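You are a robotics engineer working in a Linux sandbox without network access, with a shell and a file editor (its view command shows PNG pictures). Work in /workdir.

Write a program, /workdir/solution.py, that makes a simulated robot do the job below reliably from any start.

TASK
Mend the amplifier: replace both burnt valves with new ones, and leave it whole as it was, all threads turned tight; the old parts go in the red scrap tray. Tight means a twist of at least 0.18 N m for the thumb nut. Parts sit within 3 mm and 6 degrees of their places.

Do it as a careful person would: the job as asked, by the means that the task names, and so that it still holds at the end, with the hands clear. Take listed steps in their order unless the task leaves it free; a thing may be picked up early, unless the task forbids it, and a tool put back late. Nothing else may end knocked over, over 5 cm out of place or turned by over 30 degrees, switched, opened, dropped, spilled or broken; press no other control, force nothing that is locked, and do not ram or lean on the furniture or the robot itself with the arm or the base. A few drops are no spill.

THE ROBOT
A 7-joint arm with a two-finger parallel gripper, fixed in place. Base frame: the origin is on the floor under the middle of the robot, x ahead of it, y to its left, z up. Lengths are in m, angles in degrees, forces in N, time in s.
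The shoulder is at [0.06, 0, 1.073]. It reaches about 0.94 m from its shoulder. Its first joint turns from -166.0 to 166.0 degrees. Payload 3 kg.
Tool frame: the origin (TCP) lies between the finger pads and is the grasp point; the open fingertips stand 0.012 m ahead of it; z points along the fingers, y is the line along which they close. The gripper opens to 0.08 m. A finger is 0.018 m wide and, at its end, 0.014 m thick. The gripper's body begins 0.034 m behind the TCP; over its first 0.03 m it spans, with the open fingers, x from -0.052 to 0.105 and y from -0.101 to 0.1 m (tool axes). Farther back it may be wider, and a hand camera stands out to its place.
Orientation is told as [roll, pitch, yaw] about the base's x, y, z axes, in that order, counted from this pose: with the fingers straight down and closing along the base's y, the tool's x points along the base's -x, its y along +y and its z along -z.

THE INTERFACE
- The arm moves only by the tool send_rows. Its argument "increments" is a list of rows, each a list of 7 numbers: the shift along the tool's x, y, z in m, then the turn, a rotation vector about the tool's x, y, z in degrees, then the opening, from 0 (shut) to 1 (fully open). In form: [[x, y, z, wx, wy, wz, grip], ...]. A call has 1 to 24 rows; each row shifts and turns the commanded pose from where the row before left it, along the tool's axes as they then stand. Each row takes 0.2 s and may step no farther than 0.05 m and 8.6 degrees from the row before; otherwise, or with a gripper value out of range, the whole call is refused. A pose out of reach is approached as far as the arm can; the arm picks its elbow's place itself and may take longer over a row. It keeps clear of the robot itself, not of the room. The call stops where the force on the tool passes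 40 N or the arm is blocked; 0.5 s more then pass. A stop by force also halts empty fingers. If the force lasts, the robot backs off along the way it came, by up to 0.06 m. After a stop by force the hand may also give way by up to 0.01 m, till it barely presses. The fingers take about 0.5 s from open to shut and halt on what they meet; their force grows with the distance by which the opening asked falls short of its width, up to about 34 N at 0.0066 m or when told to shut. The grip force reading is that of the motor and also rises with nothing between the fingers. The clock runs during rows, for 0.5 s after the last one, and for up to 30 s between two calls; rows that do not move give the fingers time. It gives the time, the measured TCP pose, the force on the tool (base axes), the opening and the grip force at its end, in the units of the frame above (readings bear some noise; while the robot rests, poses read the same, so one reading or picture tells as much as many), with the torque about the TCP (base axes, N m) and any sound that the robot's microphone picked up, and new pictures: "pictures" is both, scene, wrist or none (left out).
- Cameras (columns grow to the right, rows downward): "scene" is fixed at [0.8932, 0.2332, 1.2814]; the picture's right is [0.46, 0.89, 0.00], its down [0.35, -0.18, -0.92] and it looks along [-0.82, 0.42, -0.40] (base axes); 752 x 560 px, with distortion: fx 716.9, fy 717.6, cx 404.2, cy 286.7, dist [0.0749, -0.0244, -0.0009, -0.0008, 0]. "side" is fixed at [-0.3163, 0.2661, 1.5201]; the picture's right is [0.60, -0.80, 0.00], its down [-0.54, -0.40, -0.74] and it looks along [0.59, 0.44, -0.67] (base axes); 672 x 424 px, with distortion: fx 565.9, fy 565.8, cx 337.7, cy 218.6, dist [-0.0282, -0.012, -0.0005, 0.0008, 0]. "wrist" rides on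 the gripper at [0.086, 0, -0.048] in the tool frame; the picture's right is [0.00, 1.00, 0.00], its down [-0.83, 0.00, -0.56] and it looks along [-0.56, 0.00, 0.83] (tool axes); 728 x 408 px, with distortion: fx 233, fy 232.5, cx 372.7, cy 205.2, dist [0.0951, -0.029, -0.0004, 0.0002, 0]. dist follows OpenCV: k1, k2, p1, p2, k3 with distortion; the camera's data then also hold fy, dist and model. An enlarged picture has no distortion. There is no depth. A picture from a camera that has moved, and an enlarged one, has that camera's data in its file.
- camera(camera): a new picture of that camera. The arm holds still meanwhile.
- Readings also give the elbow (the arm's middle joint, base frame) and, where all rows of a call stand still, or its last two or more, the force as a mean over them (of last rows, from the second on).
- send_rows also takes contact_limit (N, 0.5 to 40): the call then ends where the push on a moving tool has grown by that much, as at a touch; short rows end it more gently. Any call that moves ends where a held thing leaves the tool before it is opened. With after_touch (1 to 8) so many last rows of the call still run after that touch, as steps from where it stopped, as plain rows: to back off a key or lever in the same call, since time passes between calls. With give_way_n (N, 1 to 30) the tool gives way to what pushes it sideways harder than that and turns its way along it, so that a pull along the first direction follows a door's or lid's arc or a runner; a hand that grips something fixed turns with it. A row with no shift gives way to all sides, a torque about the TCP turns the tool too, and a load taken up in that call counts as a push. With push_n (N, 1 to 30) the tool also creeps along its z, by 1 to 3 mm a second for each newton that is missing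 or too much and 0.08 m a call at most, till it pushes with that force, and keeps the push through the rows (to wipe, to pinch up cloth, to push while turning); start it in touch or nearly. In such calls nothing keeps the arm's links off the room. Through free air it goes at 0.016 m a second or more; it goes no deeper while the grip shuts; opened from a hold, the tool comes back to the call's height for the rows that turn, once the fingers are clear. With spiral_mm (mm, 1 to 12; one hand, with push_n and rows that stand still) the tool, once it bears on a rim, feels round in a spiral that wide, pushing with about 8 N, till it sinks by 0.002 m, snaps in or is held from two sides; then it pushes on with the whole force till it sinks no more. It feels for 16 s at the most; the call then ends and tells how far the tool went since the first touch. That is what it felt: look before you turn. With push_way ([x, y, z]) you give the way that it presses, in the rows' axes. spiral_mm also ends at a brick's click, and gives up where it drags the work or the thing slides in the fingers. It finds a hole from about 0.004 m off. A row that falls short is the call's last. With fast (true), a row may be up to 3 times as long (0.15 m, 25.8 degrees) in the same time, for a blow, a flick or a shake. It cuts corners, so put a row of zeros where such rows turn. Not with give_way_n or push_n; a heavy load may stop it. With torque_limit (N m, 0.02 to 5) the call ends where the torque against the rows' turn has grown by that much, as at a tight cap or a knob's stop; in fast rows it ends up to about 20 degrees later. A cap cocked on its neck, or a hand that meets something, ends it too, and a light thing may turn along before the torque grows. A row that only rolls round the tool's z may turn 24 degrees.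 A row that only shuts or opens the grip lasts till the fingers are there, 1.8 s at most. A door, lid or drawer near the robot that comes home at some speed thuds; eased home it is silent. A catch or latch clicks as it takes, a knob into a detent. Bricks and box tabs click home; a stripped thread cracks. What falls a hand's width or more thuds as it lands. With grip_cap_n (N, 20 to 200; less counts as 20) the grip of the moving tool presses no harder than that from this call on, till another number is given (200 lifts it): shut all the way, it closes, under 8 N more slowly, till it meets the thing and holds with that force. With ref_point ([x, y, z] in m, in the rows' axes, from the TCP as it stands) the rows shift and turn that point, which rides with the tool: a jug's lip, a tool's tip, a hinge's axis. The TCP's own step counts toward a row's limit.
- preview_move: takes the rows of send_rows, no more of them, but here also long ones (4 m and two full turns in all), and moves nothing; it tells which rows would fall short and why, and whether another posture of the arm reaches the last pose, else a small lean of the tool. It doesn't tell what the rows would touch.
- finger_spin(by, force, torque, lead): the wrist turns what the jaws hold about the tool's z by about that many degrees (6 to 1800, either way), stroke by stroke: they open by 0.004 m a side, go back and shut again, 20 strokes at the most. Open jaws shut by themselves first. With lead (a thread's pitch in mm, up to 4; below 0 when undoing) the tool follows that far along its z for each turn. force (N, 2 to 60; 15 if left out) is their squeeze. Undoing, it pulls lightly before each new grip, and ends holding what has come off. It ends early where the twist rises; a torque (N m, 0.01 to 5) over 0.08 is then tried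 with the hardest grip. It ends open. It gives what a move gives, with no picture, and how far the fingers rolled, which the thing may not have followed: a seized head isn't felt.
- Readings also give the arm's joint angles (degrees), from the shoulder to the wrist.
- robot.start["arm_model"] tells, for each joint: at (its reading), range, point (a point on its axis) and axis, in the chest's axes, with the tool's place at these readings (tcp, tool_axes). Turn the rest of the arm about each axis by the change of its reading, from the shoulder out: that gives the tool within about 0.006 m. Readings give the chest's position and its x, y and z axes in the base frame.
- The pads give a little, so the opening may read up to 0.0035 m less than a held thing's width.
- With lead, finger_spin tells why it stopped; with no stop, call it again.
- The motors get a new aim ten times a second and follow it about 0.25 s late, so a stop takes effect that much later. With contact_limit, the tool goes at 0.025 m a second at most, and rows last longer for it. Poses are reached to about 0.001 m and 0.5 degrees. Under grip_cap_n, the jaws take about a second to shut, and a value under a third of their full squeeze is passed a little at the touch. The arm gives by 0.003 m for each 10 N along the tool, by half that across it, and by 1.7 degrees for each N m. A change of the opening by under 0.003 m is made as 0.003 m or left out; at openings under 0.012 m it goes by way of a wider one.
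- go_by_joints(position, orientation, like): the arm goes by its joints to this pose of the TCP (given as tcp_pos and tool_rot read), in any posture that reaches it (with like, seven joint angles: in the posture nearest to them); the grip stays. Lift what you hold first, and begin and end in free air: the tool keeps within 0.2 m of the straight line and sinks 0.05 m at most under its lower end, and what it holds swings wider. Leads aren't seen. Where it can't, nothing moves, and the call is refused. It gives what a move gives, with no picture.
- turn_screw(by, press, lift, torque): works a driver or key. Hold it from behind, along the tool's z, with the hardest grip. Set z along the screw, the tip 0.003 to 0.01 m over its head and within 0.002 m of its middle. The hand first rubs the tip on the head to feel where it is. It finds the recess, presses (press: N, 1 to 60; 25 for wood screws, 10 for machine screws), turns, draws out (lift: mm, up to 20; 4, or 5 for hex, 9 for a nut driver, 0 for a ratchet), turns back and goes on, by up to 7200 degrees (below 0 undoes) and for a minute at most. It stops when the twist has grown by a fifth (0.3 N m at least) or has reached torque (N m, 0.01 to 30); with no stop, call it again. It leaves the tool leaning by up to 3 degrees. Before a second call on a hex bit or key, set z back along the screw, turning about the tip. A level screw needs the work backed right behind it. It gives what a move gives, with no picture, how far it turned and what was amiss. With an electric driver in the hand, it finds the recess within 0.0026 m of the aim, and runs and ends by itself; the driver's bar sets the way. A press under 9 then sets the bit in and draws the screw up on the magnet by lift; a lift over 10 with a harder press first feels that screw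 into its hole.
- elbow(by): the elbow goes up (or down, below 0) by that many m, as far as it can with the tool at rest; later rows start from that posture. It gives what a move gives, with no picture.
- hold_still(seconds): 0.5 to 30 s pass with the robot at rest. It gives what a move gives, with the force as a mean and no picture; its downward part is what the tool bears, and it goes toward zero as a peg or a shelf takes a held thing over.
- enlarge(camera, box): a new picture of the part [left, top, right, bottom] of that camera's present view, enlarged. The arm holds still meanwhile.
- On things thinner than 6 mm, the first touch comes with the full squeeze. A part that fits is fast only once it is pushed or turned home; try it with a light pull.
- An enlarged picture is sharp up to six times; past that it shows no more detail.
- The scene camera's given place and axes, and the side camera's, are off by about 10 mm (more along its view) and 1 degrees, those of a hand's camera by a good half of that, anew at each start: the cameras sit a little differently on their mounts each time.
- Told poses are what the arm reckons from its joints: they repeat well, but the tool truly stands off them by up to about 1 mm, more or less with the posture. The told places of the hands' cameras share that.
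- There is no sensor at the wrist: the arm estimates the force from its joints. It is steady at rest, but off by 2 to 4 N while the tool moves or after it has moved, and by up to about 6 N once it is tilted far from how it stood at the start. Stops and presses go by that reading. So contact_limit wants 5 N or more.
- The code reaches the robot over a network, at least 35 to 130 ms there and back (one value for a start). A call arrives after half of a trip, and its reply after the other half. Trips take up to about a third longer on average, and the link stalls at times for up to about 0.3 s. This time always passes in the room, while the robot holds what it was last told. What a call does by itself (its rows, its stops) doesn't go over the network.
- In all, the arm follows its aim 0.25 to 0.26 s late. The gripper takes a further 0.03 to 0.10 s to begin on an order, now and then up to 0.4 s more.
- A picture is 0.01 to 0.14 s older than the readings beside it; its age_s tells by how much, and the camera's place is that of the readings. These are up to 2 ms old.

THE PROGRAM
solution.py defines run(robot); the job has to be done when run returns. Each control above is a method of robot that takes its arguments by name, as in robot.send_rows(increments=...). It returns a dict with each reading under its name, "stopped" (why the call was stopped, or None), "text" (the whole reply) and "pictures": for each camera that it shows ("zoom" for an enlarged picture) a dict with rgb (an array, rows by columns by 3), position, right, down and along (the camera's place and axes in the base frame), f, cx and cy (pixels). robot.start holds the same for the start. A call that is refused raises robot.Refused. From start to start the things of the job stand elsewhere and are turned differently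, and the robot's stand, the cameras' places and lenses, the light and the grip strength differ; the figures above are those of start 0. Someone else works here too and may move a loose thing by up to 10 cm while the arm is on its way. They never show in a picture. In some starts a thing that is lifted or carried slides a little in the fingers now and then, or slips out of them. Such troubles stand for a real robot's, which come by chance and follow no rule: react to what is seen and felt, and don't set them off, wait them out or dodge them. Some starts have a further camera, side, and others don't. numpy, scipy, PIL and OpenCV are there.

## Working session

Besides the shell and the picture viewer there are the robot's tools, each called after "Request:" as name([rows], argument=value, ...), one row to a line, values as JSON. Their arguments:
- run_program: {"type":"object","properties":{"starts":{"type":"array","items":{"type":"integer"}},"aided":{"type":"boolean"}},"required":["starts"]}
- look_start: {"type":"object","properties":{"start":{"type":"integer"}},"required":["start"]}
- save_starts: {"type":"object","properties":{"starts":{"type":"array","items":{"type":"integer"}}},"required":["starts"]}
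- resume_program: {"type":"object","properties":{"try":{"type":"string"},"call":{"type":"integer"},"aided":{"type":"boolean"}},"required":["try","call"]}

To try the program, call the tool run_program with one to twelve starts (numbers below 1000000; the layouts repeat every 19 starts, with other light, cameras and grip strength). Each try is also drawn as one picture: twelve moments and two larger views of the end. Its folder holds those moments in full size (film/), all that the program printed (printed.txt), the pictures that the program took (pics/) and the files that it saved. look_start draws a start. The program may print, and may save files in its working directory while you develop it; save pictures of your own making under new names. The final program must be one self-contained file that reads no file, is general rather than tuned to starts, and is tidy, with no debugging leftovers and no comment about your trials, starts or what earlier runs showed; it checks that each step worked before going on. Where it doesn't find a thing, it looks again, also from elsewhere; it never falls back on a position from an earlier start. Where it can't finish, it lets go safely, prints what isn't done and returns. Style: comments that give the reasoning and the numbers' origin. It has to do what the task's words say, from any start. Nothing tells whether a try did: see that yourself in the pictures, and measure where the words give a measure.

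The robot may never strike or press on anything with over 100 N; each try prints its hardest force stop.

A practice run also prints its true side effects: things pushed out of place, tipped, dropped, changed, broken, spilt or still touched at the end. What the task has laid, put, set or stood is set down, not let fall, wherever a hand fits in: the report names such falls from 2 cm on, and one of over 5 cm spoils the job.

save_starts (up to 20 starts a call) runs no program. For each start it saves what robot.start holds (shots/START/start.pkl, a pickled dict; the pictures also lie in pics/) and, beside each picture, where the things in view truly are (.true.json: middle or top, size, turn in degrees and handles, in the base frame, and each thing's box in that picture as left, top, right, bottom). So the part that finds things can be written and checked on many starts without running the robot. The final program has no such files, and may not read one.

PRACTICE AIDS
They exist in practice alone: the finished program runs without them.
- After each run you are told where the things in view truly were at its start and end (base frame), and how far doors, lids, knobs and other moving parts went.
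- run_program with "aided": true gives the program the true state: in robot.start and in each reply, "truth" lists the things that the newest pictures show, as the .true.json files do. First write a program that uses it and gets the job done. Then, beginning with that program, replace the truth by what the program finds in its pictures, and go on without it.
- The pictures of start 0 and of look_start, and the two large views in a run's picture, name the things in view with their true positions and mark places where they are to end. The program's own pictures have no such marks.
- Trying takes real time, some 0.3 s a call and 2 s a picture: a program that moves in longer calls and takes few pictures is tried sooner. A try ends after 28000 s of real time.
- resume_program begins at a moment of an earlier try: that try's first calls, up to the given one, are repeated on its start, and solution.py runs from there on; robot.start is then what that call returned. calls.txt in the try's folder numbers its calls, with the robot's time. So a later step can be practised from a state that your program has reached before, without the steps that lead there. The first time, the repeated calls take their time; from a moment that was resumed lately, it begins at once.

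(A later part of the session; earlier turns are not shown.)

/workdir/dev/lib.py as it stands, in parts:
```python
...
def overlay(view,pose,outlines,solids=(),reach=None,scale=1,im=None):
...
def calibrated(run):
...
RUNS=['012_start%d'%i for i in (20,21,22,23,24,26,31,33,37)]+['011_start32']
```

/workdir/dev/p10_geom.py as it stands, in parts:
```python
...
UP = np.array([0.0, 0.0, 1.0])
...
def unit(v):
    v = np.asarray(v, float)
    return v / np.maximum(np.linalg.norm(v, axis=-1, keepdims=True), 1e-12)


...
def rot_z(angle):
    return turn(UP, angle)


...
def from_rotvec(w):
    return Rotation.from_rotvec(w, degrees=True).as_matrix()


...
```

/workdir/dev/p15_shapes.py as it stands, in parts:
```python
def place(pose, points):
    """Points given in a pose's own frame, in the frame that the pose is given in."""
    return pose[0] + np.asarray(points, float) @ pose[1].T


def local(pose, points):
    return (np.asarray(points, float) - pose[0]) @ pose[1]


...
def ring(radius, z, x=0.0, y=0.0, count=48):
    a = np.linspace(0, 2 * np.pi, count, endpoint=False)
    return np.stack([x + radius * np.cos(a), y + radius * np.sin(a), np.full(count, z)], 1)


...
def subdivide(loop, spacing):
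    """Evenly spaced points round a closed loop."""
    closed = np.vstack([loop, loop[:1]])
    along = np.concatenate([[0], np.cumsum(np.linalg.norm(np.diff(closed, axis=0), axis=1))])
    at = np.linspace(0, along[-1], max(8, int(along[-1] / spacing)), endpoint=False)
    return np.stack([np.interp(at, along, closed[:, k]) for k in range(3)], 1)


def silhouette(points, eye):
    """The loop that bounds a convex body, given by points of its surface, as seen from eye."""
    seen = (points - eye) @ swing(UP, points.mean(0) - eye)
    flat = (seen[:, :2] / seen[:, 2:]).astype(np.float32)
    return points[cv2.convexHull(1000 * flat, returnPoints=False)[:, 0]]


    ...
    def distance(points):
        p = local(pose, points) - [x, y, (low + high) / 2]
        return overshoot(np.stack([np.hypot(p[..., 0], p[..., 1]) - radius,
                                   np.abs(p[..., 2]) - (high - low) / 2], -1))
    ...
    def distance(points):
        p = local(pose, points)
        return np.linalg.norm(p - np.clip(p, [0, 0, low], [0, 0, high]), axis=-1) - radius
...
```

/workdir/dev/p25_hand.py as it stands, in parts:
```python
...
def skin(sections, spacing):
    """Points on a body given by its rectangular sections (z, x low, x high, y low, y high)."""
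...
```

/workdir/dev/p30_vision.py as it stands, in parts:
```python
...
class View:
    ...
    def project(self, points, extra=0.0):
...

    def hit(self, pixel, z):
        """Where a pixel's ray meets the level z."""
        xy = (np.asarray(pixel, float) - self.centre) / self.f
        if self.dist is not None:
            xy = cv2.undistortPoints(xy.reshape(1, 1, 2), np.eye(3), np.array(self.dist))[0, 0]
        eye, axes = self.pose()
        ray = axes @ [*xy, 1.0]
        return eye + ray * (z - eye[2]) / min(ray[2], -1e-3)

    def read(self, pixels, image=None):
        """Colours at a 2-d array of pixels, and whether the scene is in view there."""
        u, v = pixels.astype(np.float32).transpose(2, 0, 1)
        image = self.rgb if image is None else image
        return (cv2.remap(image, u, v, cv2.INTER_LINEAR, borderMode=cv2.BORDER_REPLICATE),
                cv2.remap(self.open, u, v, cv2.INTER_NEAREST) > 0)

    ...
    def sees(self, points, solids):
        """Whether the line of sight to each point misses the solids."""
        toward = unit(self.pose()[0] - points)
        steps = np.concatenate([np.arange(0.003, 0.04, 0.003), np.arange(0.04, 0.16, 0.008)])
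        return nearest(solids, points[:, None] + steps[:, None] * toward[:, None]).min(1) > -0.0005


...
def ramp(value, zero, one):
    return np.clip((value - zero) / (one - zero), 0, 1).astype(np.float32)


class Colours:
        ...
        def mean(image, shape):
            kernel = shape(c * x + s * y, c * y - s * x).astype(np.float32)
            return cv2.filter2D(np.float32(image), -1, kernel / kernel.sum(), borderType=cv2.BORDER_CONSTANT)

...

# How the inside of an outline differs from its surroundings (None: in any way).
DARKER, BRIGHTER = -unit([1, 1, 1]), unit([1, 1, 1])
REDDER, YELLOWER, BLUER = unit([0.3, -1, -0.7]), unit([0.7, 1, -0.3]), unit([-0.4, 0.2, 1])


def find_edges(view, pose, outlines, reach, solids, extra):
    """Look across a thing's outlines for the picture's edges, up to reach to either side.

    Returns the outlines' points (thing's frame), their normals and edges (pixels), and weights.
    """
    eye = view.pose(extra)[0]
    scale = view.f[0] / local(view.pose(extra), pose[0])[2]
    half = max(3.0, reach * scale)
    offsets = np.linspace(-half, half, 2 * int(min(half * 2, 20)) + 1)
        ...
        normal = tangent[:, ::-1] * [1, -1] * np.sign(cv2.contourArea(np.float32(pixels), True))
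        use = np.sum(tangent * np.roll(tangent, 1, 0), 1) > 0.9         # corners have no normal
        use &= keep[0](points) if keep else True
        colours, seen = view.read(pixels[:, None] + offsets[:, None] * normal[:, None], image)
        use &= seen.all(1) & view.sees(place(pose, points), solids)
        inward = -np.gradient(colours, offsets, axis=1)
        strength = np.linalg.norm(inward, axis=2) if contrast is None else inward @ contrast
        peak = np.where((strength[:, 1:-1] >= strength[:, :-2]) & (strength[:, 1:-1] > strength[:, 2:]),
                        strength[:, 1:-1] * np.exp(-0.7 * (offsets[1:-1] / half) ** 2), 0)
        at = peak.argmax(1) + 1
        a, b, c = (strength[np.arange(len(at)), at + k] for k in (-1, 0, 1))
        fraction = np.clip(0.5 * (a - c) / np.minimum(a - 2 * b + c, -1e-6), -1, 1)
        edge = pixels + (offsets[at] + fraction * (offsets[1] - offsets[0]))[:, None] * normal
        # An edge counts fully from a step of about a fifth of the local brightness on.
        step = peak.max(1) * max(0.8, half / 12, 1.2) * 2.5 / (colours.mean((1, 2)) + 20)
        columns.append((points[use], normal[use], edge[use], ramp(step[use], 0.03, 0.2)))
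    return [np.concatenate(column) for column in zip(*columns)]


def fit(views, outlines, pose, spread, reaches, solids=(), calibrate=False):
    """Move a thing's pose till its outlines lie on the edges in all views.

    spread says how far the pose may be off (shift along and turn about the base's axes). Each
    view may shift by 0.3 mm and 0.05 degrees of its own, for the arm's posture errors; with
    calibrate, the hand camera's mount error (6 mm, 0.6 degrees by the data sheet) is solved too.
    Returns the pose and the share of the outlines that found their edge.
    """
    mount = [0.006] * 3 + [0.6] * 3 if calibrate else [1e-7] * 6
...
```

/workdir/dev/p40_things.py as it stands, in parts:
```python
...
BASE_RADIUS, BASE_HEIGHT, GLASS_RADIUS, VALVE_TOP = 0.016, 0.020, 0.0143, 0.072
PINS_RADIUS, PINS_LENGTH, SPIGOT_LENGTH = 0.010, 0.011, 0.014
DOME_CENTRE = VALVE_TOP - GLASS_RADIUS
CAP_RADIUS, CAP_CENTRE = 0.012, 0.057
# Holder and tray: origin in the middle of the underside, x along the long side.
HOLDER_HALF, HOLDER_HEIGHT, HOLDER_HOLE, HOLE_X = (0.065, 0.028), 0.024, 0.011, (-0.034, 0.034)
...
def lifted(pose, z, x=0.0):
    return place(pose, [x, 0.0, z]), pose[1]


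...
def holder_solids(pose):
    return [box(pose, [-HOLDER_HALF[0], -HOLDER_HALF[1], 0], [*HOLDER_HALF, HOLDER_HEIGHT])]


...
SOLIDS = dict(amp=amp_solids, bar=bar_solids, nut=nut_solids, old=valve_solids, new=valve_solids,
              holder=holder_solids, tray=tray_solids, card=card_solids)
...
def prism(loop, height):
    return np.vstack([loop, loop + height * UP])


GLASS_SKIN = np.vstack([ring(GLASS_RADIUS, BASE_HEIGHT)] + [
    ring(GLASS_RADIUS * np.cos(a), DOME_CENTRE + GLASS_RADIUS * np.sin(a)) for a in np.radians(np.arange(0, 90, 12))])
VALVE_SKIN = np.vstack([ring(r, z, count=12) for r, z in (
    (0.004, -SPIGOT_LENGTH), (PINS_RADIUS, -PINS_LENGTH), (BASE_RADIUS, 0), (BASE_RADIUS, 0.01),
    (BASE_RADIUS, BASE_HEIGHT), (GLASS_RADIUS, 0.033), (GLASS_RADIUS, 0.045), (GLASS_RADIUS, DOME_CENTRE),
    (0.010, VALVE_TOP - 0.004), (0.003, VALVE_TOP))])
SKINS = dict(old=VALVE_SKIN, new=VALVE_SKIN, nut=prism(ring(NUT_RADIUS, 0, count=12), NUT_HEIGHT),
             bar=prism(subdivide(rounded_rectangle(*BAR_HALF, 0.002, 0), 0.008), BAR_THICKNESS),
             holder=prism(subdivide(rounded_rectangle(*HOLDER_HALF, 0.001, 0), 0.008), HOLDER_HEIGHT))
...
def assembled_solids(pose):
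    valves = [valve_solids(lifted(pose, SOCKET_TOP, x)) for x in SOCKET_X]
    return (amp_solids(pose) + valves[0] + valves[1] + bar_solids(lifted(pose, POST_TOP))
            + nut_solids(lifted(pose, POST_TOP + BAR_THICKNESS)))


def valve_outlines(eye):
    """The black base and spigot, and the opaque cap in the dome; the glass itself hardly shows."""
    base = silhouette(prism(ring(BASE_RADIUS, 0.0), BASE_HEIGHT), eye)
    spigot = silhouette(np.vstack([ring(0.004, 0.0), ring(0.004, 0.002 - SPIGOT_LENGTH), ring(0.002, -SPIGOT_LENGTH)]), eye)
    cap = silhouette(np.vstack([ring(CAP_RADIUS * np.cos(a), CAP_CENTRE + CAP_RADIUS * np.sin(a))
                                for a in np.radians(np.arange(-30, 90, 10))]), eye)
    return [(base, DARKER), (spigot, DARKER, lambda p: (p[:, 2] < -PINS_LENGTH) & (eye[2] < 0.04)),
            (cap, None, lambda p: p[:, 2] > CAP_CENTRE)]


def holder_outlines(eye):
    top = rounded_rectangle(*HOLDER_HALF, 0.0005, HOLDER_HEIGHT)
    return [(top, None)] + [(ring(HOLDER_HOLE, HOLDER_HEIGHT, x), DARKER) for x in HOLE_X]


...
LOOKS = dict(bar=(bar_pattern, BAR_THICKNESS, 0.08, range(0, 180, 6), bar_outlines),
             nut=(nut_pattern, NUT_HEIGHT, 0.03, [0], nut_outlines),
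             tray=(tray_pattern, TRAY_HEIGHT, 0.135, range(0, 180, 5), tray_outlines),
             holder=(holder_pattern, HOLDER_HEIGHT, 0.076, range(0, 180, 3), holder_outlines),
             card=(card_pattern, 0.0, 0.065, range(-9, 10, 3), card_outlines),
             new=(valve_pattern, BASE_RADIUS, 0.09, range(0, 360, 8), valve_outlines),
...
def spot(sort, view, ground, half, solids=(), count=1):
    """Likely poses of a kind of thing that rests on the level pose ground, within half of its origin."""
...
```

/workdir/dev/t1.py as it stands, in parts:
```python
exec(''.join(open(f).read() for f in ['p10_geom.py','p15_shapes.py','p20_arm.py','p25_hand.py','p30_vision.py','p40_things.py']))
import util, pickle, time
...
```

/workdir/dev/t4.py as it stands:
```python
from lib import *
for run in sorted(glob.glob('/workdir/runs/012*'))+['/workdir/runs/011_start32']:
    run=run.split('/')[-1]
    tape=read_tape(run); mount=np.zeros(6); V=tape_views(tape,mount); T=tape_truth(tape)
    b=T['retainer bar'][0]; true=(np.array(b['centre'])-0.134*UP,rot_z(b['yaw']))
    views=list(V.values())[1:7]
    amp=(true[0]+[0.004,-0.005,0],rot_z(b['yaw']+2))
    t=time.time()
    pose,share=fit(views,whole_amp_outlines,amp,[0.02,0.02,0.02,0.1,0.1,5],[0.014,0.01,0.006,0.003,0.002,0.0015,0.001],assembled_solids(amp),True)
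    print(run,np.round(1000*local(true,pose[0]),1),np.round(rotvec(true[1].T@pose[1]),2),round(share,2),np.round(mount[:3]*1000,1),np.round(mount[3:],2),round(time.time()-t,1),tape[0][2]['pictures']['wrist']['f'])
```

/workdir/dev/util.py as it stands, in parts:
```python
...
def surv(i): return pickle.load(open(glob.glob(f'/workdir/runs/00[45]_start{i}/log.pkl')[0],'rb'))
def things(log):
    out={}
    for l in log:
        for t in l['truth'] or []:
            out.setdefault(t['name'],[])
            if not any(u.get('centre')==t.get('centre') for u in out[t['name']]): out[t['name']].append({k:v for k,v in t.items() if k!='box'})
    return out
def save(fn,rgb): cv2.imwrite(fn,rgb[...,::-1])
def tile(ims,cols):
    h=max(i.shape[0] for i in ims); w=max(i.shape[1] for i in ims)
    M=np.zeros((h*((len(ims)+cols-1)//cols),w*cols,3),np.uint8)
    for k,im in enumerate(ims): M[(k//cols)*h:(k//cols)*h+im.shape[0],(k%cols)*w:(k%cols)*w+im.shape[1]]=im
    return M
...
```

View /workdir/pics/a.png

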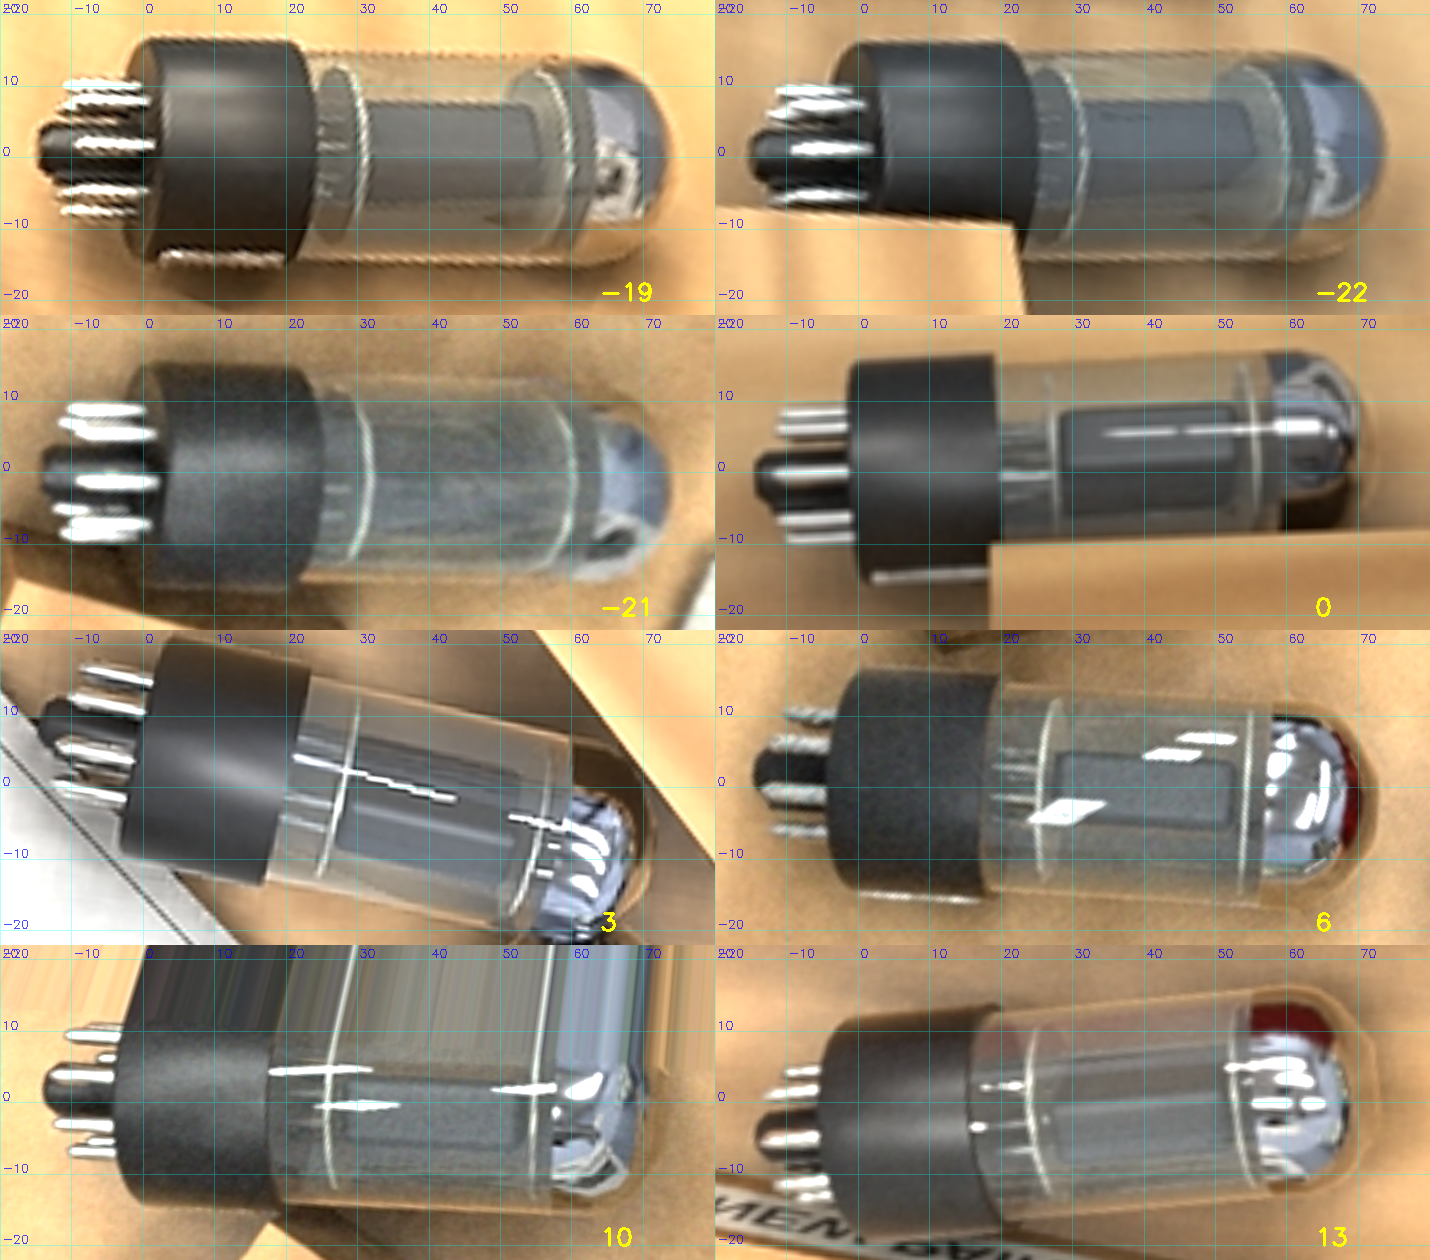

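```bash
cd /workdir/dev; python3 - <<'E'
s=open('p40_things.py').read()
i=s.index('def valve_outlines'); j=s.index('def holder_outlines')
s=s[:i]+'''def valve_outlines(eye):
    """The black base and spigot and the sides of the glass; the dome is a mirror, and misleads."""
    base = silhouette(prism(ring(BASE_RADIUS, 0.0), BASE_HEIGHT), eye)
    spigot = silhouette(np.vstack([ring(0.004, 0.0), ring(0.004, 0.002 - SPIGOT_LENGTH), ring(0.002, -SPIGOT_LENGTH)]), eye)
    return [(base, DARKER), (spigot, DARKER, lambda p: (p[:, 2] < -PINS_LENGTH) & (eye[2] < 0.04)),
            (silhouette(GLASS_SKIN, eye), DARKER, lambda p: (p[:, 2] > BASE_HEIGHT + 0.004) & (p[:, 2] < DOME_CENTRE))]


'''+s[j:]
s=s.replace("\nCAP_RADIUS, CAP_CENTRE = 0.012, 0.057","")
open('p40_things.py','w').write(s)
s=open('p30_vision.py').read()
s=s.replace("""                        strength[:, 1:-1] * np.exp(-0.7 * (offsets[1:-1] / half) ** 2), 0)
""","""                        (strength / (colours.mean(2) + 20) * np.exp(-0.7 * (offsets / half) ** 2))[:, 1:-1], 0)
""").replace(" * 2.5 / (colours.mean((1, 2)) + 20)"," * 2.5")
open('p30_vision.py','w').write(s)
E
python3 t4.py
cat > t8.py <<'E'
from lib import *
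FLAT=[0.01,0.01,0.0007,0.05,0.05,5]
ims=[]
for run in RUNS:
    tape,V,T,amp=calibrated(run); T=util.things(util.surv(int(run[9:])%19))
    b=T['retainer bar'][0]; true=(np.array(b['centre'])-0.134*UP,rot_z(b['yaw']))
    sol=assembled_solids(amp); g=(place(amp,[0.29,0.0,0]),amp[1]); t=time.time()
    print(run); views=V[7:11]; res=[]
    for sort,name in (('holder','valve holder'),('card','leaflet'),('new','power valve')):
        c=spot(sort,V[7],g if sort!='card' else (place(amp,[0.29,0.16,0]),amp[1]),0.2 if sort!='card' else (0.2,0.05),sol,3 if sort=='new' else 1)
        for sc,pose in c:
            tries=[fit(views,LOOKS[sort][4],lifted(pose,dz),FLAT if sort!='new' else [0.01,0.01,0.003,5,5,10],[0.006,0.004,0.003,0.0015,0.001],sol) for dz in ((-0.007,0,0.007) if sort=='new' else (0,))]
            pose,share=max(tries,key=lambda x:x[1])
            mid=place(pose,[0,0,0.029]) if sort=='new' else pose[0]+UP*{'tray':0.016,'holder':0.012,'card':0}[sort]
            t_=min(T[name],key=lambda t_:np.linalg.norm(mid-t_['centre']))
            if sort=='new': print('  ',sort,f'{sc:.2f}',[round(float(x[1]),2) for x in tries],np.round(1000*(local(amp,mid)-local(true,t_['centre'])),1),round(1000*(local(amp,mid)-local(true,t_['centre']))@(amp[1].T@pose[1][:,2]),1),round(90+np.degrees(np.arcsin(-pose[1][2,2])),1),t_['tilt'])
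            if share>0.5 or sort!='new':
                res.append((sort,pose))
                if sort!='new': sol=sol+SOLIDS[sort](pose)
    im=None
    for sort,pose in res: im=overlay(V[8],pose,LOOKS[sort][4],(),im=im)
    ims.append(im)
util.save('/workdir/pics/a.png',util.tile(ims[:6],2))
E
python3 t8.py
```

```text
012_start19 [-3.3 -9.5  4.2] [ 0.01 -0.04  2.77] 0.34 [0.4 0.6 0.2] [1.25 0.8  0.33] 1.8 233.0
012_start20 [-1.1  0.5 -0.8] [ 0.06 -0.02  0.08] 0.95 [ 2.4  7.5 -8.1] [-0.4  -0.01 -0.18] 1.5 233.0
012_start21 [ 0.4 -0.9 -2.2] [0.03 0.01 0.1 ] 0.94 [-5.5  2.7 -6.7] [ 0.24  0.01 -0.06] 1.6 233.0
012_start22 [ 0.7 -2.7  0.5] [-0.21  0.    0.07] 0.93 [-3.3 -0.1 -8.9] [-0.35 -0.15 -1.04] 1.5 233.0
012_start23 [-0.8 -0.8 -1. ] [-0.01  0.05 -0.14] 0.93 [-2.6 -1.5 -2.2] [-0.22  0.27 -0.09] 1.6 233.0
012_start24 [0.6 0.6 0. ] [ 0.06 -0.01  0.06] 0.95 [1.2 3.8 1.2] [-0.18  0.23  0.18] 1.5 233.0
012_start26 [ 0.6 -0.3  0.4] [ 0.14  0.06 -0.03] 0.94 [ 3.3 -1.3  3.4] [ 0.46  0.61 -0.24] 1.5 233.0
012_start31 [0.3 0.  0.2] [ 0.07 -0.04  0.03] 0.94 [-0.5 -1.3  1.8] [0.52 0.12 0.12] 1.5 233.0
012_start33 [-1.8 -0.1 -0.5] [0.05 0.03 0.03] 0.92 [-2.1  4.7  1.2] [-0.53  0.02 -0.03] 1.5 233.0
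012_start37 [ 1.1 -1.2 -1.9] [-0.02 -0.18  0.38] 0.94 [ -4.8   2.5 -11.1] [ 0.53 -0.03 -0.42] 1.5 233.0
011_start32 [-2.   0.3 -0. ] [0.05 0.04 0.05] 0.93 [0.3 0.2 2.9] [-0.41 -0.32 -0.25] 1.6 233.0
012_start20
   new 0.86 [0.78, 0.63, 0.34] [ 0.2 -0.4  1.1] -0.4 90.3 92
   new 0.83 [0.38, 0.71, 0.5] [ 0.9 -1.   0.4] 0.9 90.5 92
   new 0.51 [0.33, 0.4, 0.83] [ 0.2 -0.4  1.2] -0.4 90.2 92
012_start21
   new 0.83 [0.71, 0.38, 0.33] [-0.1 -0.4  0.9] -0.4 90.2 92
   new 0.80 [0.26, 0.42, 0.63] [ 1.  -0.8  0.5] 1.0 89.1 92
   new 0.67 [0.41, 0.36, 0.68] [-0.2 -0.5  0.9] -0.5 90.2 92
012_start22
   new 0.86 [0.58, 0.41, 0.25] [-1.4 -0.2  0.5] -0.5 90.3 92
   new 0.80 [0.3, 0.39, 0.36] [0.1 3.1 2. ] 0.5 88.2 92
   new 0.58 [0.3, 0.25, 0.49] [ 1.1  0.2 -1.3] 0.5 90.5 92
012_start23
   new 0.71 [0.34, 0.7, 0.72] [-0.3  1.4  0. ] 0.3 91.1 92
   new 0.44 [0.19, 0.21, 0.26] [-1.9  0.8  1.3] 2.0 90.5 92
   new 0.43 [0.46, 0.44, 0.38] [-3.8 -0.5  2.7] -3.7 87.8 92
012_start24
   new 0.91 [0.36, 0.46, 0.5] [ 0.4  0.5 -0.4] -0.1 91.6 92
   new 0.66 [0.35, 0.69, 0.65] [-0.2  0.3  0.1] 0.2 91.9 92
   new 0.47 [0.39, 0.38, 0.33] [-13.9  12.8   0.5] 18.9 88.3 92
012_start26
   new 0.97 [0.37, 0.49, 0.8] [ 0.8 -0.3  0.3] 0.2 91.4 92
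   new 0.56 [0.27, 0.26, 0.23] [-1.5  1.3 -1. ] -1.6 93.0 92
   new 0.49 [0.34, 0.32, 0.25] [1.5 0.7 0.1] 0.7 90.4 92
012_start31
   new 0.74 [0.72, 0.76, 0.57] [ 1.3  0.8 -0.1] 1.4 90.3 92
   new 0.59 [0.25, 0.66, 0.27] [0.  1.5 0.5] 0.0 89.7 92
   new 0.51 [0.44, 0.34, 0.32] [-5.5 -6.9  3. ] 8.9 86.3 92
012_start33
   new 0.87 [0.28, 0.32, 0.28] [1.  7.2 3.7] 0.9 89.3 92
   new 0.75 [0.42, 0.54, 0.61] [1.7 1.  1. ] 1.7 87.2 92
   new 0.52 [0.46, 0.48, 0.44] [-6.  -0.8  0.3] 5.8 89.3 92
012_start37
   new 0.69 [0.24, 0.44, 0.35] [-0.4  1.3 -1.4] 0.4 93.6 92
   new 0.35 [0.35, 0.38, 0.22] [-3.9 24.4  1.2] 8.0 90.0 92
   new 0.35 [0.16, 0.17, 0.19] [-0.9 -4.5  0.5] 4.0 87.9 92
011_start32
   new 0.90 [0.38, 0.45, 0.4] [3.  1.9 0.9] 3.4 91.3 101
   new 0.80 [0.39, 0.42, 0.39] [0.1 4.  3. ] 0.3 89.6 92
   new 0.58 [0.32, 0.29, 0.33] [-13.8 -16.5  -0.8] 21.4 86.3 101
```

```bash
cd /workdir/dev; python3 - <<'E'
s=open('p30_vision.py').read()
i=s.index('def find_edges'); j=s.index('def fit(')
s=s[:i]+'''def trace(view, pose, outlines, solids, spacing, extra=0.0):
    """The parts of a thing's outlines that a view shows, one outline at a time.

    Yields points (thing's frame), their pixels, the outward normals there, and the contrast.
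    """
    for loop, contrast, *keep in outlines(local(pose, view.pose(extra)[0])):
        points = subdivide(loop, spacing)
        pixels = view.project(place(pose, points), extra)
        tangent = unit(np.roll(pixels, -1, 0) - np.roll(pixels, 1, 0))
        normal = tangent[:, ::-1] * [1, -1] * np.sign(cv2.contourArea(np.float32(pixels), True))
        use = np.sum(tangent * np.roll(tangent, 1, 0), 1) > 0.9         # corners have no normal
        use &= keep[0](points) if keep else True
        use &= view.read(pixels[None])[1][0] & view.sees(place(pose, points), solids)
        if use.any():
            yield points[use], pixels[use], normal[use], contrast


def hunt(views, outlines, pose, spread, solids):
    """Try many poses round a rough one, ever closer, for the most contrast across the outlines."""
    draws = np.random.default_rng(0).normal(size=(1500, 6))
    spread = np.array(spread, float)
    for width, shrink in ((0.002, 1.0), (0.0015, 0.4), (0.001, 0.2)):
        tries = np.vstack([np.zeros(6), draws * spread * shrink])
        p, R = pose[0] + tries[:, :3], from_rotvec(tries[:, 3:]) @ pose[1]
        score = np.zeros(len(tries))
        for view in views:
            size = max(1.0, width * view.scale(pose[0]))
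            image = np.log(cv2.GaussianBlur(view.rgb, (0, 0), size / 2) + 20)
            for points, _, normal, contrast in trace(view, pose, outlines, solids, 0.003):
                pixels = view.project(p[:, None] + points @ R.transpose(0, 2, 1))
                step = view.read(pixels - size * normal, image)[0] - view.read(pixels + size * normal, image)[0]
                score += np.clip(np.linalg.norm(step, axis=2) if contrast is None else step @ contrast, -0.3, 1.0).sum(1)
        pose = p[np.argmax(score)], R[np.argmax(score)]
    return pose


def find_edges(view, pose, outlines, reach, solids, extra):
    """Look across a thing's outlines for the picture's edges, up to reach to either side.

    Returns the outlines' points (thing's frame), their normals and edges (pixels), and weights.
    """
    scale = view.scale(pose[0])
    half = max(3.0, reach * scale)
    offsets = np.linspace(-half, half, 2 * int(min(half * 2, 20)) + 1)
    image = cv2.GaussianBlur(view.rgb, (0, 0), max(0.8, half / 12))
    columns = [(np.zeros((0, 3)), np.zeros((0, 2)), np.zeros((0, 2)), np.zeros(0))]
    for points, pixels, normal, contrast in trace(view, pose, outlines, solids, max(0.0012, 4 / scale), extra):
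        colours, seen = view.read(pixels[:, None] + offsets[:, None] * normal[:, None], image)
        inward = -np.gradient(colours, offsets, axis=1)
        strength = np.linalg.norm(inward, axis=2) if contrast is None else inward @ contrast
        peak = np.where((strength[:, 1:-1] >= strength[:, :-2]) & (strength[:, 1:-1] > strength[:, 2:]),
                        (strength / (colours.mean(2) + 20) * np.exp(-0.7 * (offsets / half) ** 2))[:, 1:-1], 0)
        at = peak.argmax(1) + 1
        a, b, c = (strength[np.arange(len(at)), at + k] for k in (-1, 0, 1))
        fraction = np.clip(0.5 * (a - c) / np.minimum(a - 2 * b + c, -1e-6), -1, 1)
        edge = pixels + (offsets[at] + fraction * (offsets[1] - offsets[0]))[:, None] * normal
        # An edge counts fully from a step of about a fifth of the local brightness on.
        weight = ramp(peak.max(1) * max(1.2, half / 12) * 2.5, 0.03, 0.2)
        columns.append([column[seen.all(1)] for column in (points, normal, edge, weight)])
    return [np.concatenate(column) for column in zip(*columns)]


'''+s[j:]
s=s.replace('''    def hit(self''','''    def scale(self, point):
        """Pixels to the metre at a point's distance."""
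        return self.f[0] / max(local(self.pose(), point)[2], 0.03)

    def hit(self''')
open('p30_vision.py','w').write(s)
s=open('t8.py').read()
s=s.replace("""            tries=[fit(views,LOOKS[sort][4],lifted(pose,dz),FLAT if sort!='new' else [0.01,0.01,0.003,5,5,10],[0.006,0.004,0.003,0.0015,0.001],sol) for dz in ((-0.007,0,0.007) if sort=='new' else (0,))]
""","""            t0=time.time(); sp=[0.004,0.004,0.0007,0.05,0.05,3] if sort!='new' else [0.006,0.006,0.003,4,4,8]
            pose=hunt(views,LOOKS[sort][4],pose,sp,sol); t1=time.time()
            tries=[fit(views,LOOKS[sort][4],pose,sp,[0.002,0.0015,0.001],sol)]
""").replace("t_['tilt'])","t_['tilt'],round(t1-t0,1),round(time.time()-t1,1))")
open('t8.py','w').write(s)
E
python3 t8.py
```

```text
012_start20
   new 0.86 [0.83] [ 0.8 -0.2 -0.1] -0.3 91.9 92 0.2 0.1
   new 0.83 [0.62] [ 0.9 -0.9 -0.2] 0.9 90.9 92 0.2 0.1
   new 0.51 [0.81] [ 0.8 -0.2  0. ] -0.3 91.6 92 0.2 0.1
012_start21
   new 0.83 [0.68] [-0.2 -0.4  0.8] -0.4 90.3 92 0.2 0.1
   new 0.80 [0.61] [ 0.8 -0.7  0.2] 0.8 90.3 92 0.2 0.1
   new 0.67 [0.69] [-0.2 -0.4  0.8] -0.4 90.1 92 0.2 0.1
012_start22
   new 0.86 [0.58] [-2.3 -0.2 -0.5] -0.5 92.5 92 0.2 0.1
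   new 0.80 [0.48] [-1.1  0.6 -1.1] -0.9 92.5 92 0.2 0.1
   new 0.58 [0.6] [ 0.8  0.1 -2.4] 0.4 92.7 92 0.2 0.1
012_start23
   new 0.71 [0.7] [-0.2  1.6 -0.2] 0.3 91.7 92 0.2 0.1
   new 0.44 [0.7] [-0.2  1.5 -0.1] 0.3 91.2 92 0.2 0.1
   new 0.43 [0.49] [-5.1 -0.8  3.2] -4.5 81.1 92 0.2 0.1
012_start24
   new 0.91 [0.54] [-0.6  0.5 -1.9] -0.6 94.5 92 0.2 0.1
   new 0.66 [0.58] [-0.8  0.1  0.9] 0.8 88.0 92 0.2 0.1
   new 0.47 [0.47] [-28.8  24.4   0.8] 37.7 89.2 92 0.2 0.1
012_start26
   new 0.97 [0.6] [ 0.8 -0.4 -0. ] 0.3 92.3 92 0.2 0.1
   new 0.56 [0.44] [ 2.9  1.9 -2.6] -1.4 100.6 92 0.2 0.1
   new 0.49 [0.41] [3.  4.7 0.7] 5.0 90.7 92 0.2 0.1
012_start31
   new 0.74 [0.71] [ 1.3  0.8 -0.3] 1.4 90.1 92 0.2 0.1
   new 0.59 [0.59] [ 0.3 -0.5  0.3] -0.3 91.1 92 0.2 0.1
   new 0.51 [0.47] [-18.2 -30.4  -1.4] 35.5 94.6 92 0.2 0.1
012_start33
   new 0.87 [0.38] [-0.7 12.2  2.8] 1.6 94.1 92 0.2 0.1
   new 0.75 [0.53] [ 0.5  0.3 -1.3] 0.6 93.4 92 0.2 0.1
   new 0.51 [0.28] [-2.6 -5.  -0.5] 1.1 97.8 92 0.2 0.1
012_start37
   new 0.69 [0.54] [-0.4 -3.  -0.3] 0.6 92.2 92 0.2 0.1
   new 0.35 [0.34] [-10.8  28.9   8.8] 20.0 82.9 92 0.1 0.1
   new 0.35 [0.28] [10.5 -9.7 -2.1] -1.5 82.7 92 0.2 0.1
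011_start32
   new 0.90 [0.43] [4.3 1.1 2. ] 3.8 89.4 101 0.2 0.1
   new 0.80 [0.45] [-1.2  4.2  3.2] -1.1 95.1 92 0.2 0.1
   new 0.58 [0.45] [-24.1 -23.7   2.3] 33.8 84.2 101 0.2 0.1
```

```bash
cd /workdir/dev; cat >> lib.py <<'E'
def crop_overlay(view,pose,outlines,solids=(),half=0.06,W=360,centre=None,reach=None):
    c=place(pose,[0,0,0.029]) if centre is None else centre
    s=W/2/(half*view.scale(c)); im=overlay(view,pose,outlines,solids,reach,scale=s)
    u,v=((view.project(c)+0.5)*s).astype(int); u=int(np.clip(u,0,im.shape[1]));v=int(np.clip(v,0,im.shape[0]))
    return np.pad(im,((W//2,W//2),(W//2,W//2),(0,0)))[v:v+W,u:u+W]
E
cat > t9.py <<'E'
from lib import *
ims=[]
for run,k in (('012_start33',0),('011_start32',0),('011_start32',1),('012_start37',0)):
    tape,V,T,amp=calibrated(run)
    sol=assembled_solids(amp); g=(place(amp,[0.29,0.0,0]),amp[1]); views=V[7:11]
    sc,pose=spot('new',V[7],g,0.2,sol,3)[k]
    sp=[0.006,0.006,0.003,4,4,8]
    pose=hunt(views,valve_outlines,pose,sp,sol)
    pose,share=fit(views,valve_outlines,pose,sp,[0.002,0.0015,0.001],sol)
    ims+=[crop_overlay(v,pose,valve_outlines,sol) for v in views]
util.save('/workdir/pics/a.png',util.tile(ims,4))
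E
python3 t9.py
```

```text
(no output)
```

View /workdir/pics/a.png

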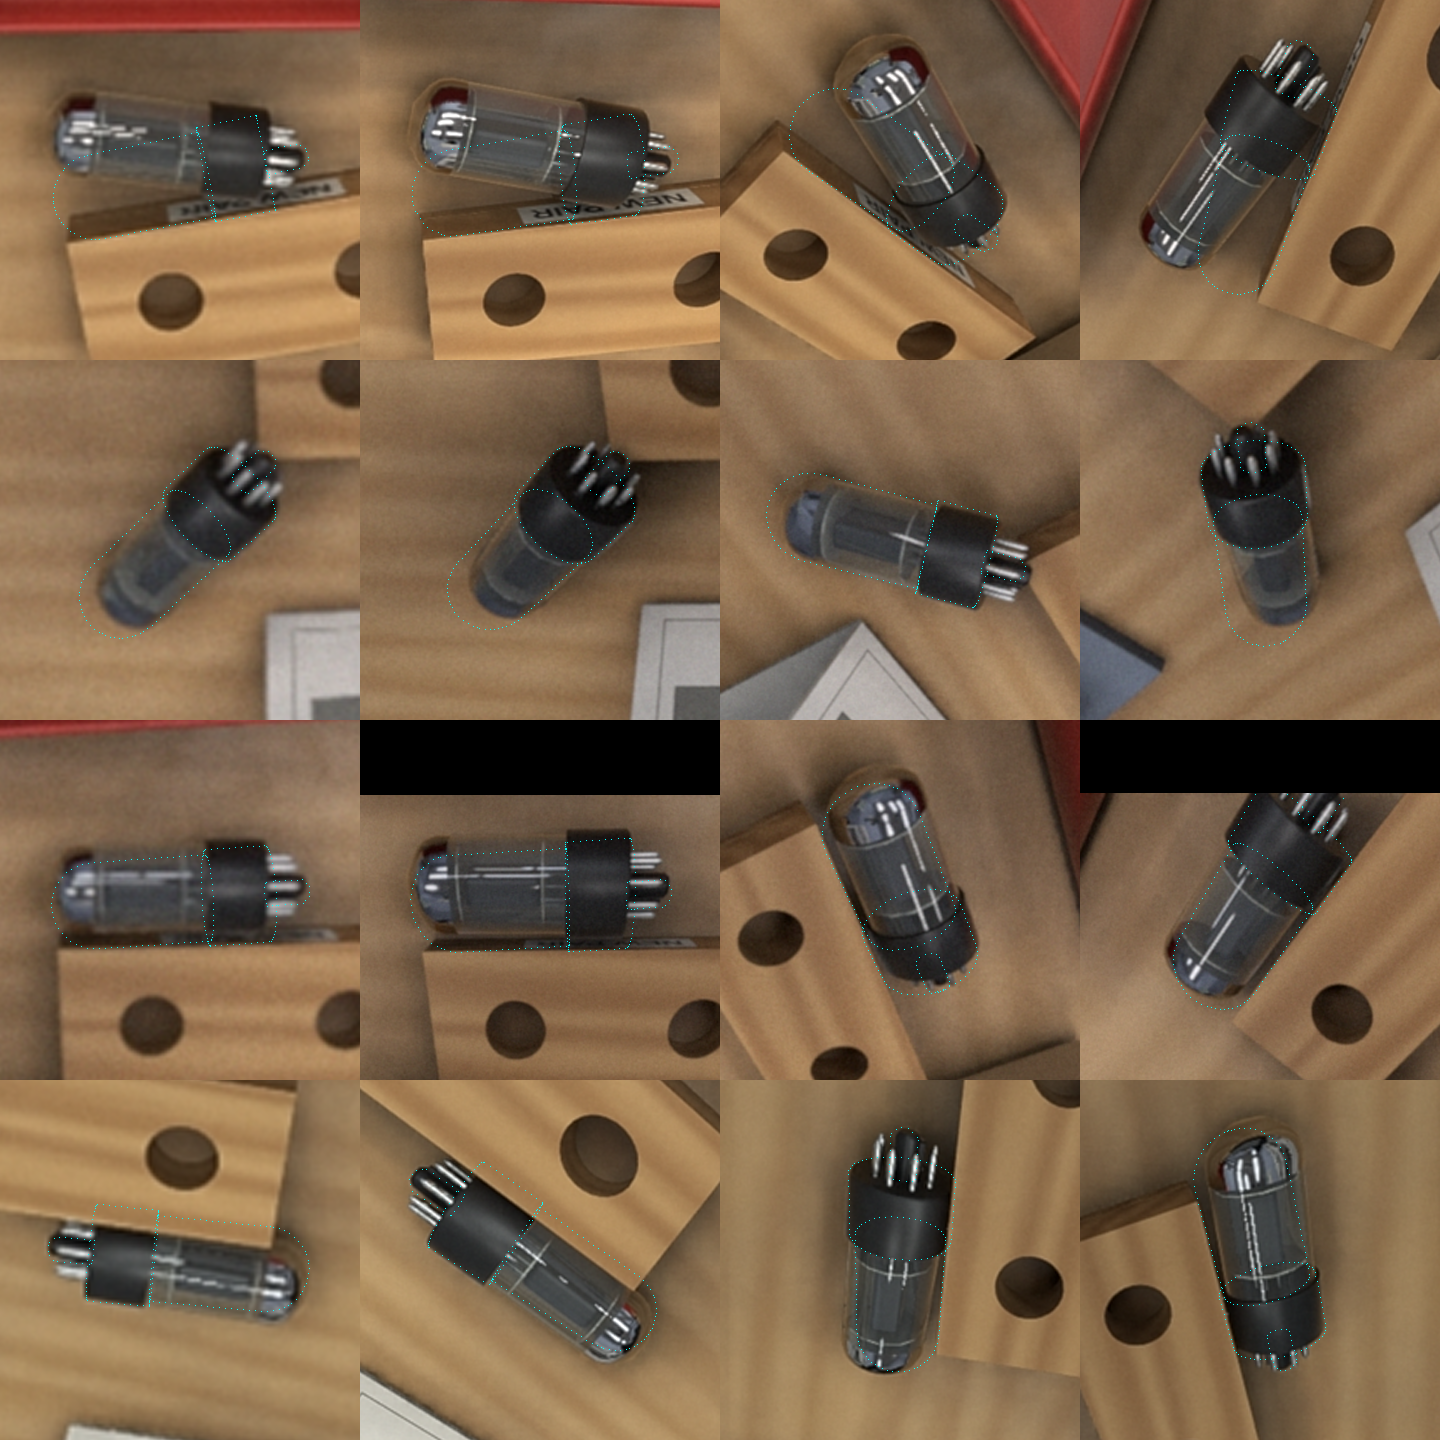

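```bash
cd /workdir/dev; python3 - <<'E'
s=open('p30_vision.py').read()
s=s.replace('''# How the inside of an outline differs from its surroundings (None: in any way).
DARKER, BRIGHTER = -unit([1, 1, 1]), unit([1, 1, 1])
REDDER, YELLOWER, BLUER = unit([0.3, -1, -0.7]), unit([0.7, 1, -0.3]), unit([-0.4, 0.2, 1])
''','''# How the inside of an outline differs from its surroundings, in the logarithms of red, green and
# blue (None: in any way). Those whose weights sum to zero are blind to shadows.
DARKER, BLACKER, GREYER = np.array([-0.5, -0.5, -0.5]), np.array([-1.2, -0.2, 0.7]), np.array([-2.0, 0.0, 2.0])
REDDER, YELLOWER = np.array([1.0, -1.0, 0.0]), np.array([0.5, 0.8, -0.6])
''')
s=s.replace("""def hunt(views, outlines, pose, spread, solids):
    \"\"\"Try many poses round a rough one, ever closer, for the most contrast across the outlines.\"\"\"
""","""def hunt(views, outlines, pose, spread, solids, skin=None, floor=0.0):
    \"\"\"Try many poses round a rough one, ever closer, for the most contrast across the outlines.

    With skin, only poses are tried in which these points of the thing rest on the level floor.
    \"\"\"
""").replace("((0.002, 1.0), (0.0015, 0.4), (0.001, 0.2))","((0.004, 1.0), (0.003, 0.5), (0.0015, 0.2))")
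s=s.replace("""        score = np.zeros(len(tries))
""","""        if skin is not None:
            p[:, 2] = floor - (R[:, 2] @ skin.T).min(1)
        score = np.zeros(len(tries))
""").replace("-0.3, 1.0).sum(1)","-0.3, 0.8).sum(1)")
s=s.replace("image = cv2.GaussianBlur(view.rgb, (0, 0), max(0.8, half / 12))","image = np.log(cv2.GaussianBlur(view.rgb, (0, 0), max(0.8, half / 12)) + 20)")
s=s.replace("(strength / (colours.mean(2) + 20) * np.exp(","(strength * np.exp(")
open('p30_vision.py','w').write(s)
s=open('p40_things.py').read()
s=s.replace("BLUER","GREYER").replace("return [(base, DARKER), (spigot, DARKER,","return [(base, BLACKER), (spigot, BLACKER,").replace("(silhouette(GLASS_SKIN, eye), DARKER,","(silhouette(GLASS_SKIN, eye), GREYER,")
open('p40_things.py','w').write(s)
s=open('t8.py').read()
s=s.replace("pose=hunt(views,LOOKS[sort][4],pose,sp,sol)","pose=hunt(views,LOOKS[sort][4],pose,sp,sol,SKINS.get(sort),amp[0][2]); sp=sp if sort!='new' else [0.002,0.002,0.0007,1,1,3]")
open('t8.py','w').write(s)
E
python3 t4.py; rm /tmp/cal_*; python3 t8.py
```

```text
012_start19 [ 0.2  9.7 18.9] [ 0.    0.01 -1.49] 0.44 [  8.4  -3.3 -12.5] [-2.03  0.7   2.25] 1.6 233.0
012_start20 [-1.1  0.4 -0.8] [ 0.04 -0.02  0.06] 0.93 [ 2.3  7.6 -8. ] [-0.38 -0.01 -0.15] 1.5 233.0
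012_start21 [ 0.4 -1.1 -2.2] [-0.02  0.01  0.08] 0.93 [-5.5  2.7 -6.6] [ 0.25  0.   -0.04] 1.5 233.0
012_start22 [ 0.7 -2.8  0.4] [-0.22  0.02  0.09] 0.92 [-3.4 -0.3 -8.7] [-0.38 -0.13 -1.05] 1.5 233.0
012_start23 [-0.8 -0.9 -0.9] [-0.04  0.07 -0.17] 0.92 [-2.6 -1.5 -2.2] [-0.22  0.26 -0.06] 1.5 233.0
012_start24 [ 0.7  0.5 -0.1] [ 0.02 -0.04  0.07] 0.94 [1.2 3.8 1.3] [-0.16  0.24  0.17] 1.5 233.0
012_start26 [ 0.6 -0.4  0.2] [ 0.09  0.06 -0.06] 0.92 [ 3.3 -1.4  3.5] [ 0.47  0.59 -0.21] 1.5 233.0
012_start31 [ 0.3 -0.1  0.1] [ 0.02 -0.06  0.03] 0.94 [-0.5 -1.3  1.8] [0.53 0.12 0.12] 1.5 233.0
012_start33 [-1.8 -0.2 -0.5] [0.   0.04 0.01] 0.9 [-2.1  4.7  1.3] [-0.51  0.01  0.  ] 1.5 233.0
012_start37 [ 1.2 -1.3 -2. ] [-0.06 -0.17  0.42] 0.91 [ -4.7   2.4 -10.9] [ 0.54 -0.04 -0.45] 1.4 233.0
011_start32 [-2.1  0.2 -0. ] [0.03 0.05 0.02] 0.89 [0.3 0.3 2.9] [-0.37 -0.33 -0.21] 1.5 233.0
012_start20
   new 0.86 [0.63] [-1.  -0.4  0.8] -0.3 90.5 92 0.2 0.1
   new 0.83 [0.42] [ 0.5 -1.8  0.1] 0.5 92.5 92 0.2 0.1
   new 0.51 [0.59] [-1.1 -0.4  0.7] -0.3 91.0 92 0.2 0.1
012_start21
   new 0.83 [0.65] [-0.3 -0.7  0.2] -0.7 92.2 92 0.2 0.1
   new 0.80 [0.39] [ 0.7 -1.5  0.5] 0.8 90.4 92 0.2 0.1
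   new 0.67 [0.62] [-0.4 -0.4  0.4] -0.4 91.1 92 0.2 0.1
012_start22
   new 0.86 [0.59] [-2.2 -0.1  0.6] -0.5 90.5 92 0.2 0.1
   new 0.80 [0.39] [-0.5  3.3  0.7] 0.0 88.5 92 0.2 0.1
   new 0.55 [0.49] [ -8.7 -37.5   0.7] 38.5 90.0 92 0.2 0.1
012_start23
   new 0.70 [0.6] [-0.3  0.2  0.3] 0.3 92.6 92 0.2 0.1
   new 0.43 [0.61] [-0.7  0.3  0.3] 0.7 90.5 92 0.2 0.1
   new 0.42 [0.41] [-4.6 -1.6  2.5] -4.9 96.1 92 0.2 0.1
012_start24
   new 0.91 [0.54] [0.7 0.2 0.5] 0.3 92.1 92 0.2 0.1
   new 0.66 [0.57] [-0.5 -0.3  0.1] 0.4 91.3 92 0.2 0.1
   new 0.47 [0.37] [-27.6  25.1   1. ] 37.3 90.1 92 0.2 0.1
012_start26
   new 0.97 [0.47] [-0.4 -0.3  0.4] 0.4 91.0 92 0.2 0.1
   new 0.52 [0.49] [-0.5 -0.3  0.6] 0.4 91.6 92 0.2 0.1
   new 0.52 [0.45] [-0.4 -0.6  0.7] 0.7 90.5 92 0.2 0.1
012_start31
   new 0.74 [0.58] [ 1.4  0.3 -1.3] 1.1 92.4 92 0.2 0.1
   new 0.59 [0.63] [0.5 0.4 0.3] -0.5 92.2 92 0.2 0.1
   new 0.50 [0.42] [-18.7 -30.7  -1. ] 36.0 92.6 92 0.2 0.1
012_start33
   new 0.87 [0.3] [1.1 0.3 2.4] 0.7 96.3 92 0.2 0.1
   new 0.75 [0.43] [ 0.5  2.8 -1. ] 0.6 92.5 92 0.2 0.1
   new 0.53 [0.3] [1.1 0.3 2.1] 0.8 95.9 92 0.2 0.1
012_start37
   new 0.69 [0.49] [-1.  -1.8 -0.5] 1.1 91.8 92 0.2 0.1
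   new 0.36 [0.22] [ 0.1 -8.2  3.9] 3.9 81.1 92 0.2 0.1
   new 0.35 [0.44] [-5.  25.6  3.3] 9.3 99.0 92 0.1 0.1
011_start32
   new 0.90 [0.4] [ 0.5  1.9 -1.6] 2.1 100.8 101 0.2 0.1
   new 0.80 [0.42] [-0.6  2.9  1.1] -0.5 94.4 92 0.2 0.1
   new 0.58 [0.31] [ 4.2  3.1 -1.4] -5.3 82.4 101 0.2 0.1
```

```bash
cd /workdir/dev; cat > t9.py <<'E'
from lib import *
ims=[]
for run,k in (('012_start22',1),('012_start33',0),('012_start33',1),('011_start32',1)):
    tape,V,T,amp=calibrated(run)
    sol=assembled_solids(amp); g=(place(amp,[0.29,0.0,0]),amp[1]); views=V[7:11]
    h=fit(views,holder_outlines,spot('holder',V[7],g,0.2,sol)[0][1],[0.004,0.004,0.0007,0.05,0.05,3],[0.004,0.002,0.001],sol)[0]; sol+=holder_solids(h)
    sc,pose=spot('new',V[7],g,0.2,sol,3)[k]
    sp=[0.006,0.006,0.003,4,4,8]
    pose=hunt(views,valve_outlines,pose,sp,sol,VALVE_SKIN,amp[0][2])
    ims+=[crop_overlay(v,pose,valve_outlines,sol,reach=0.002) for v in views[1:]]
    v=views[2]; c=np.log(cv2.GaussianBlur(v.rgb,(0,0),1)+20); w=c[...,0]-c[...,2]
    v.picture=dict(v.picture,rgb=np.repeat(np.uint8(np.clip(w*300+50,0,255))[...,None],3,2)); ims.append(crop_overlay(v,pose,valve_outlines,sol))
util.save('/workdir/pics/a.png',util.tile(ims,4))
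E
python3 t9.py
```

```text
(no output)
```

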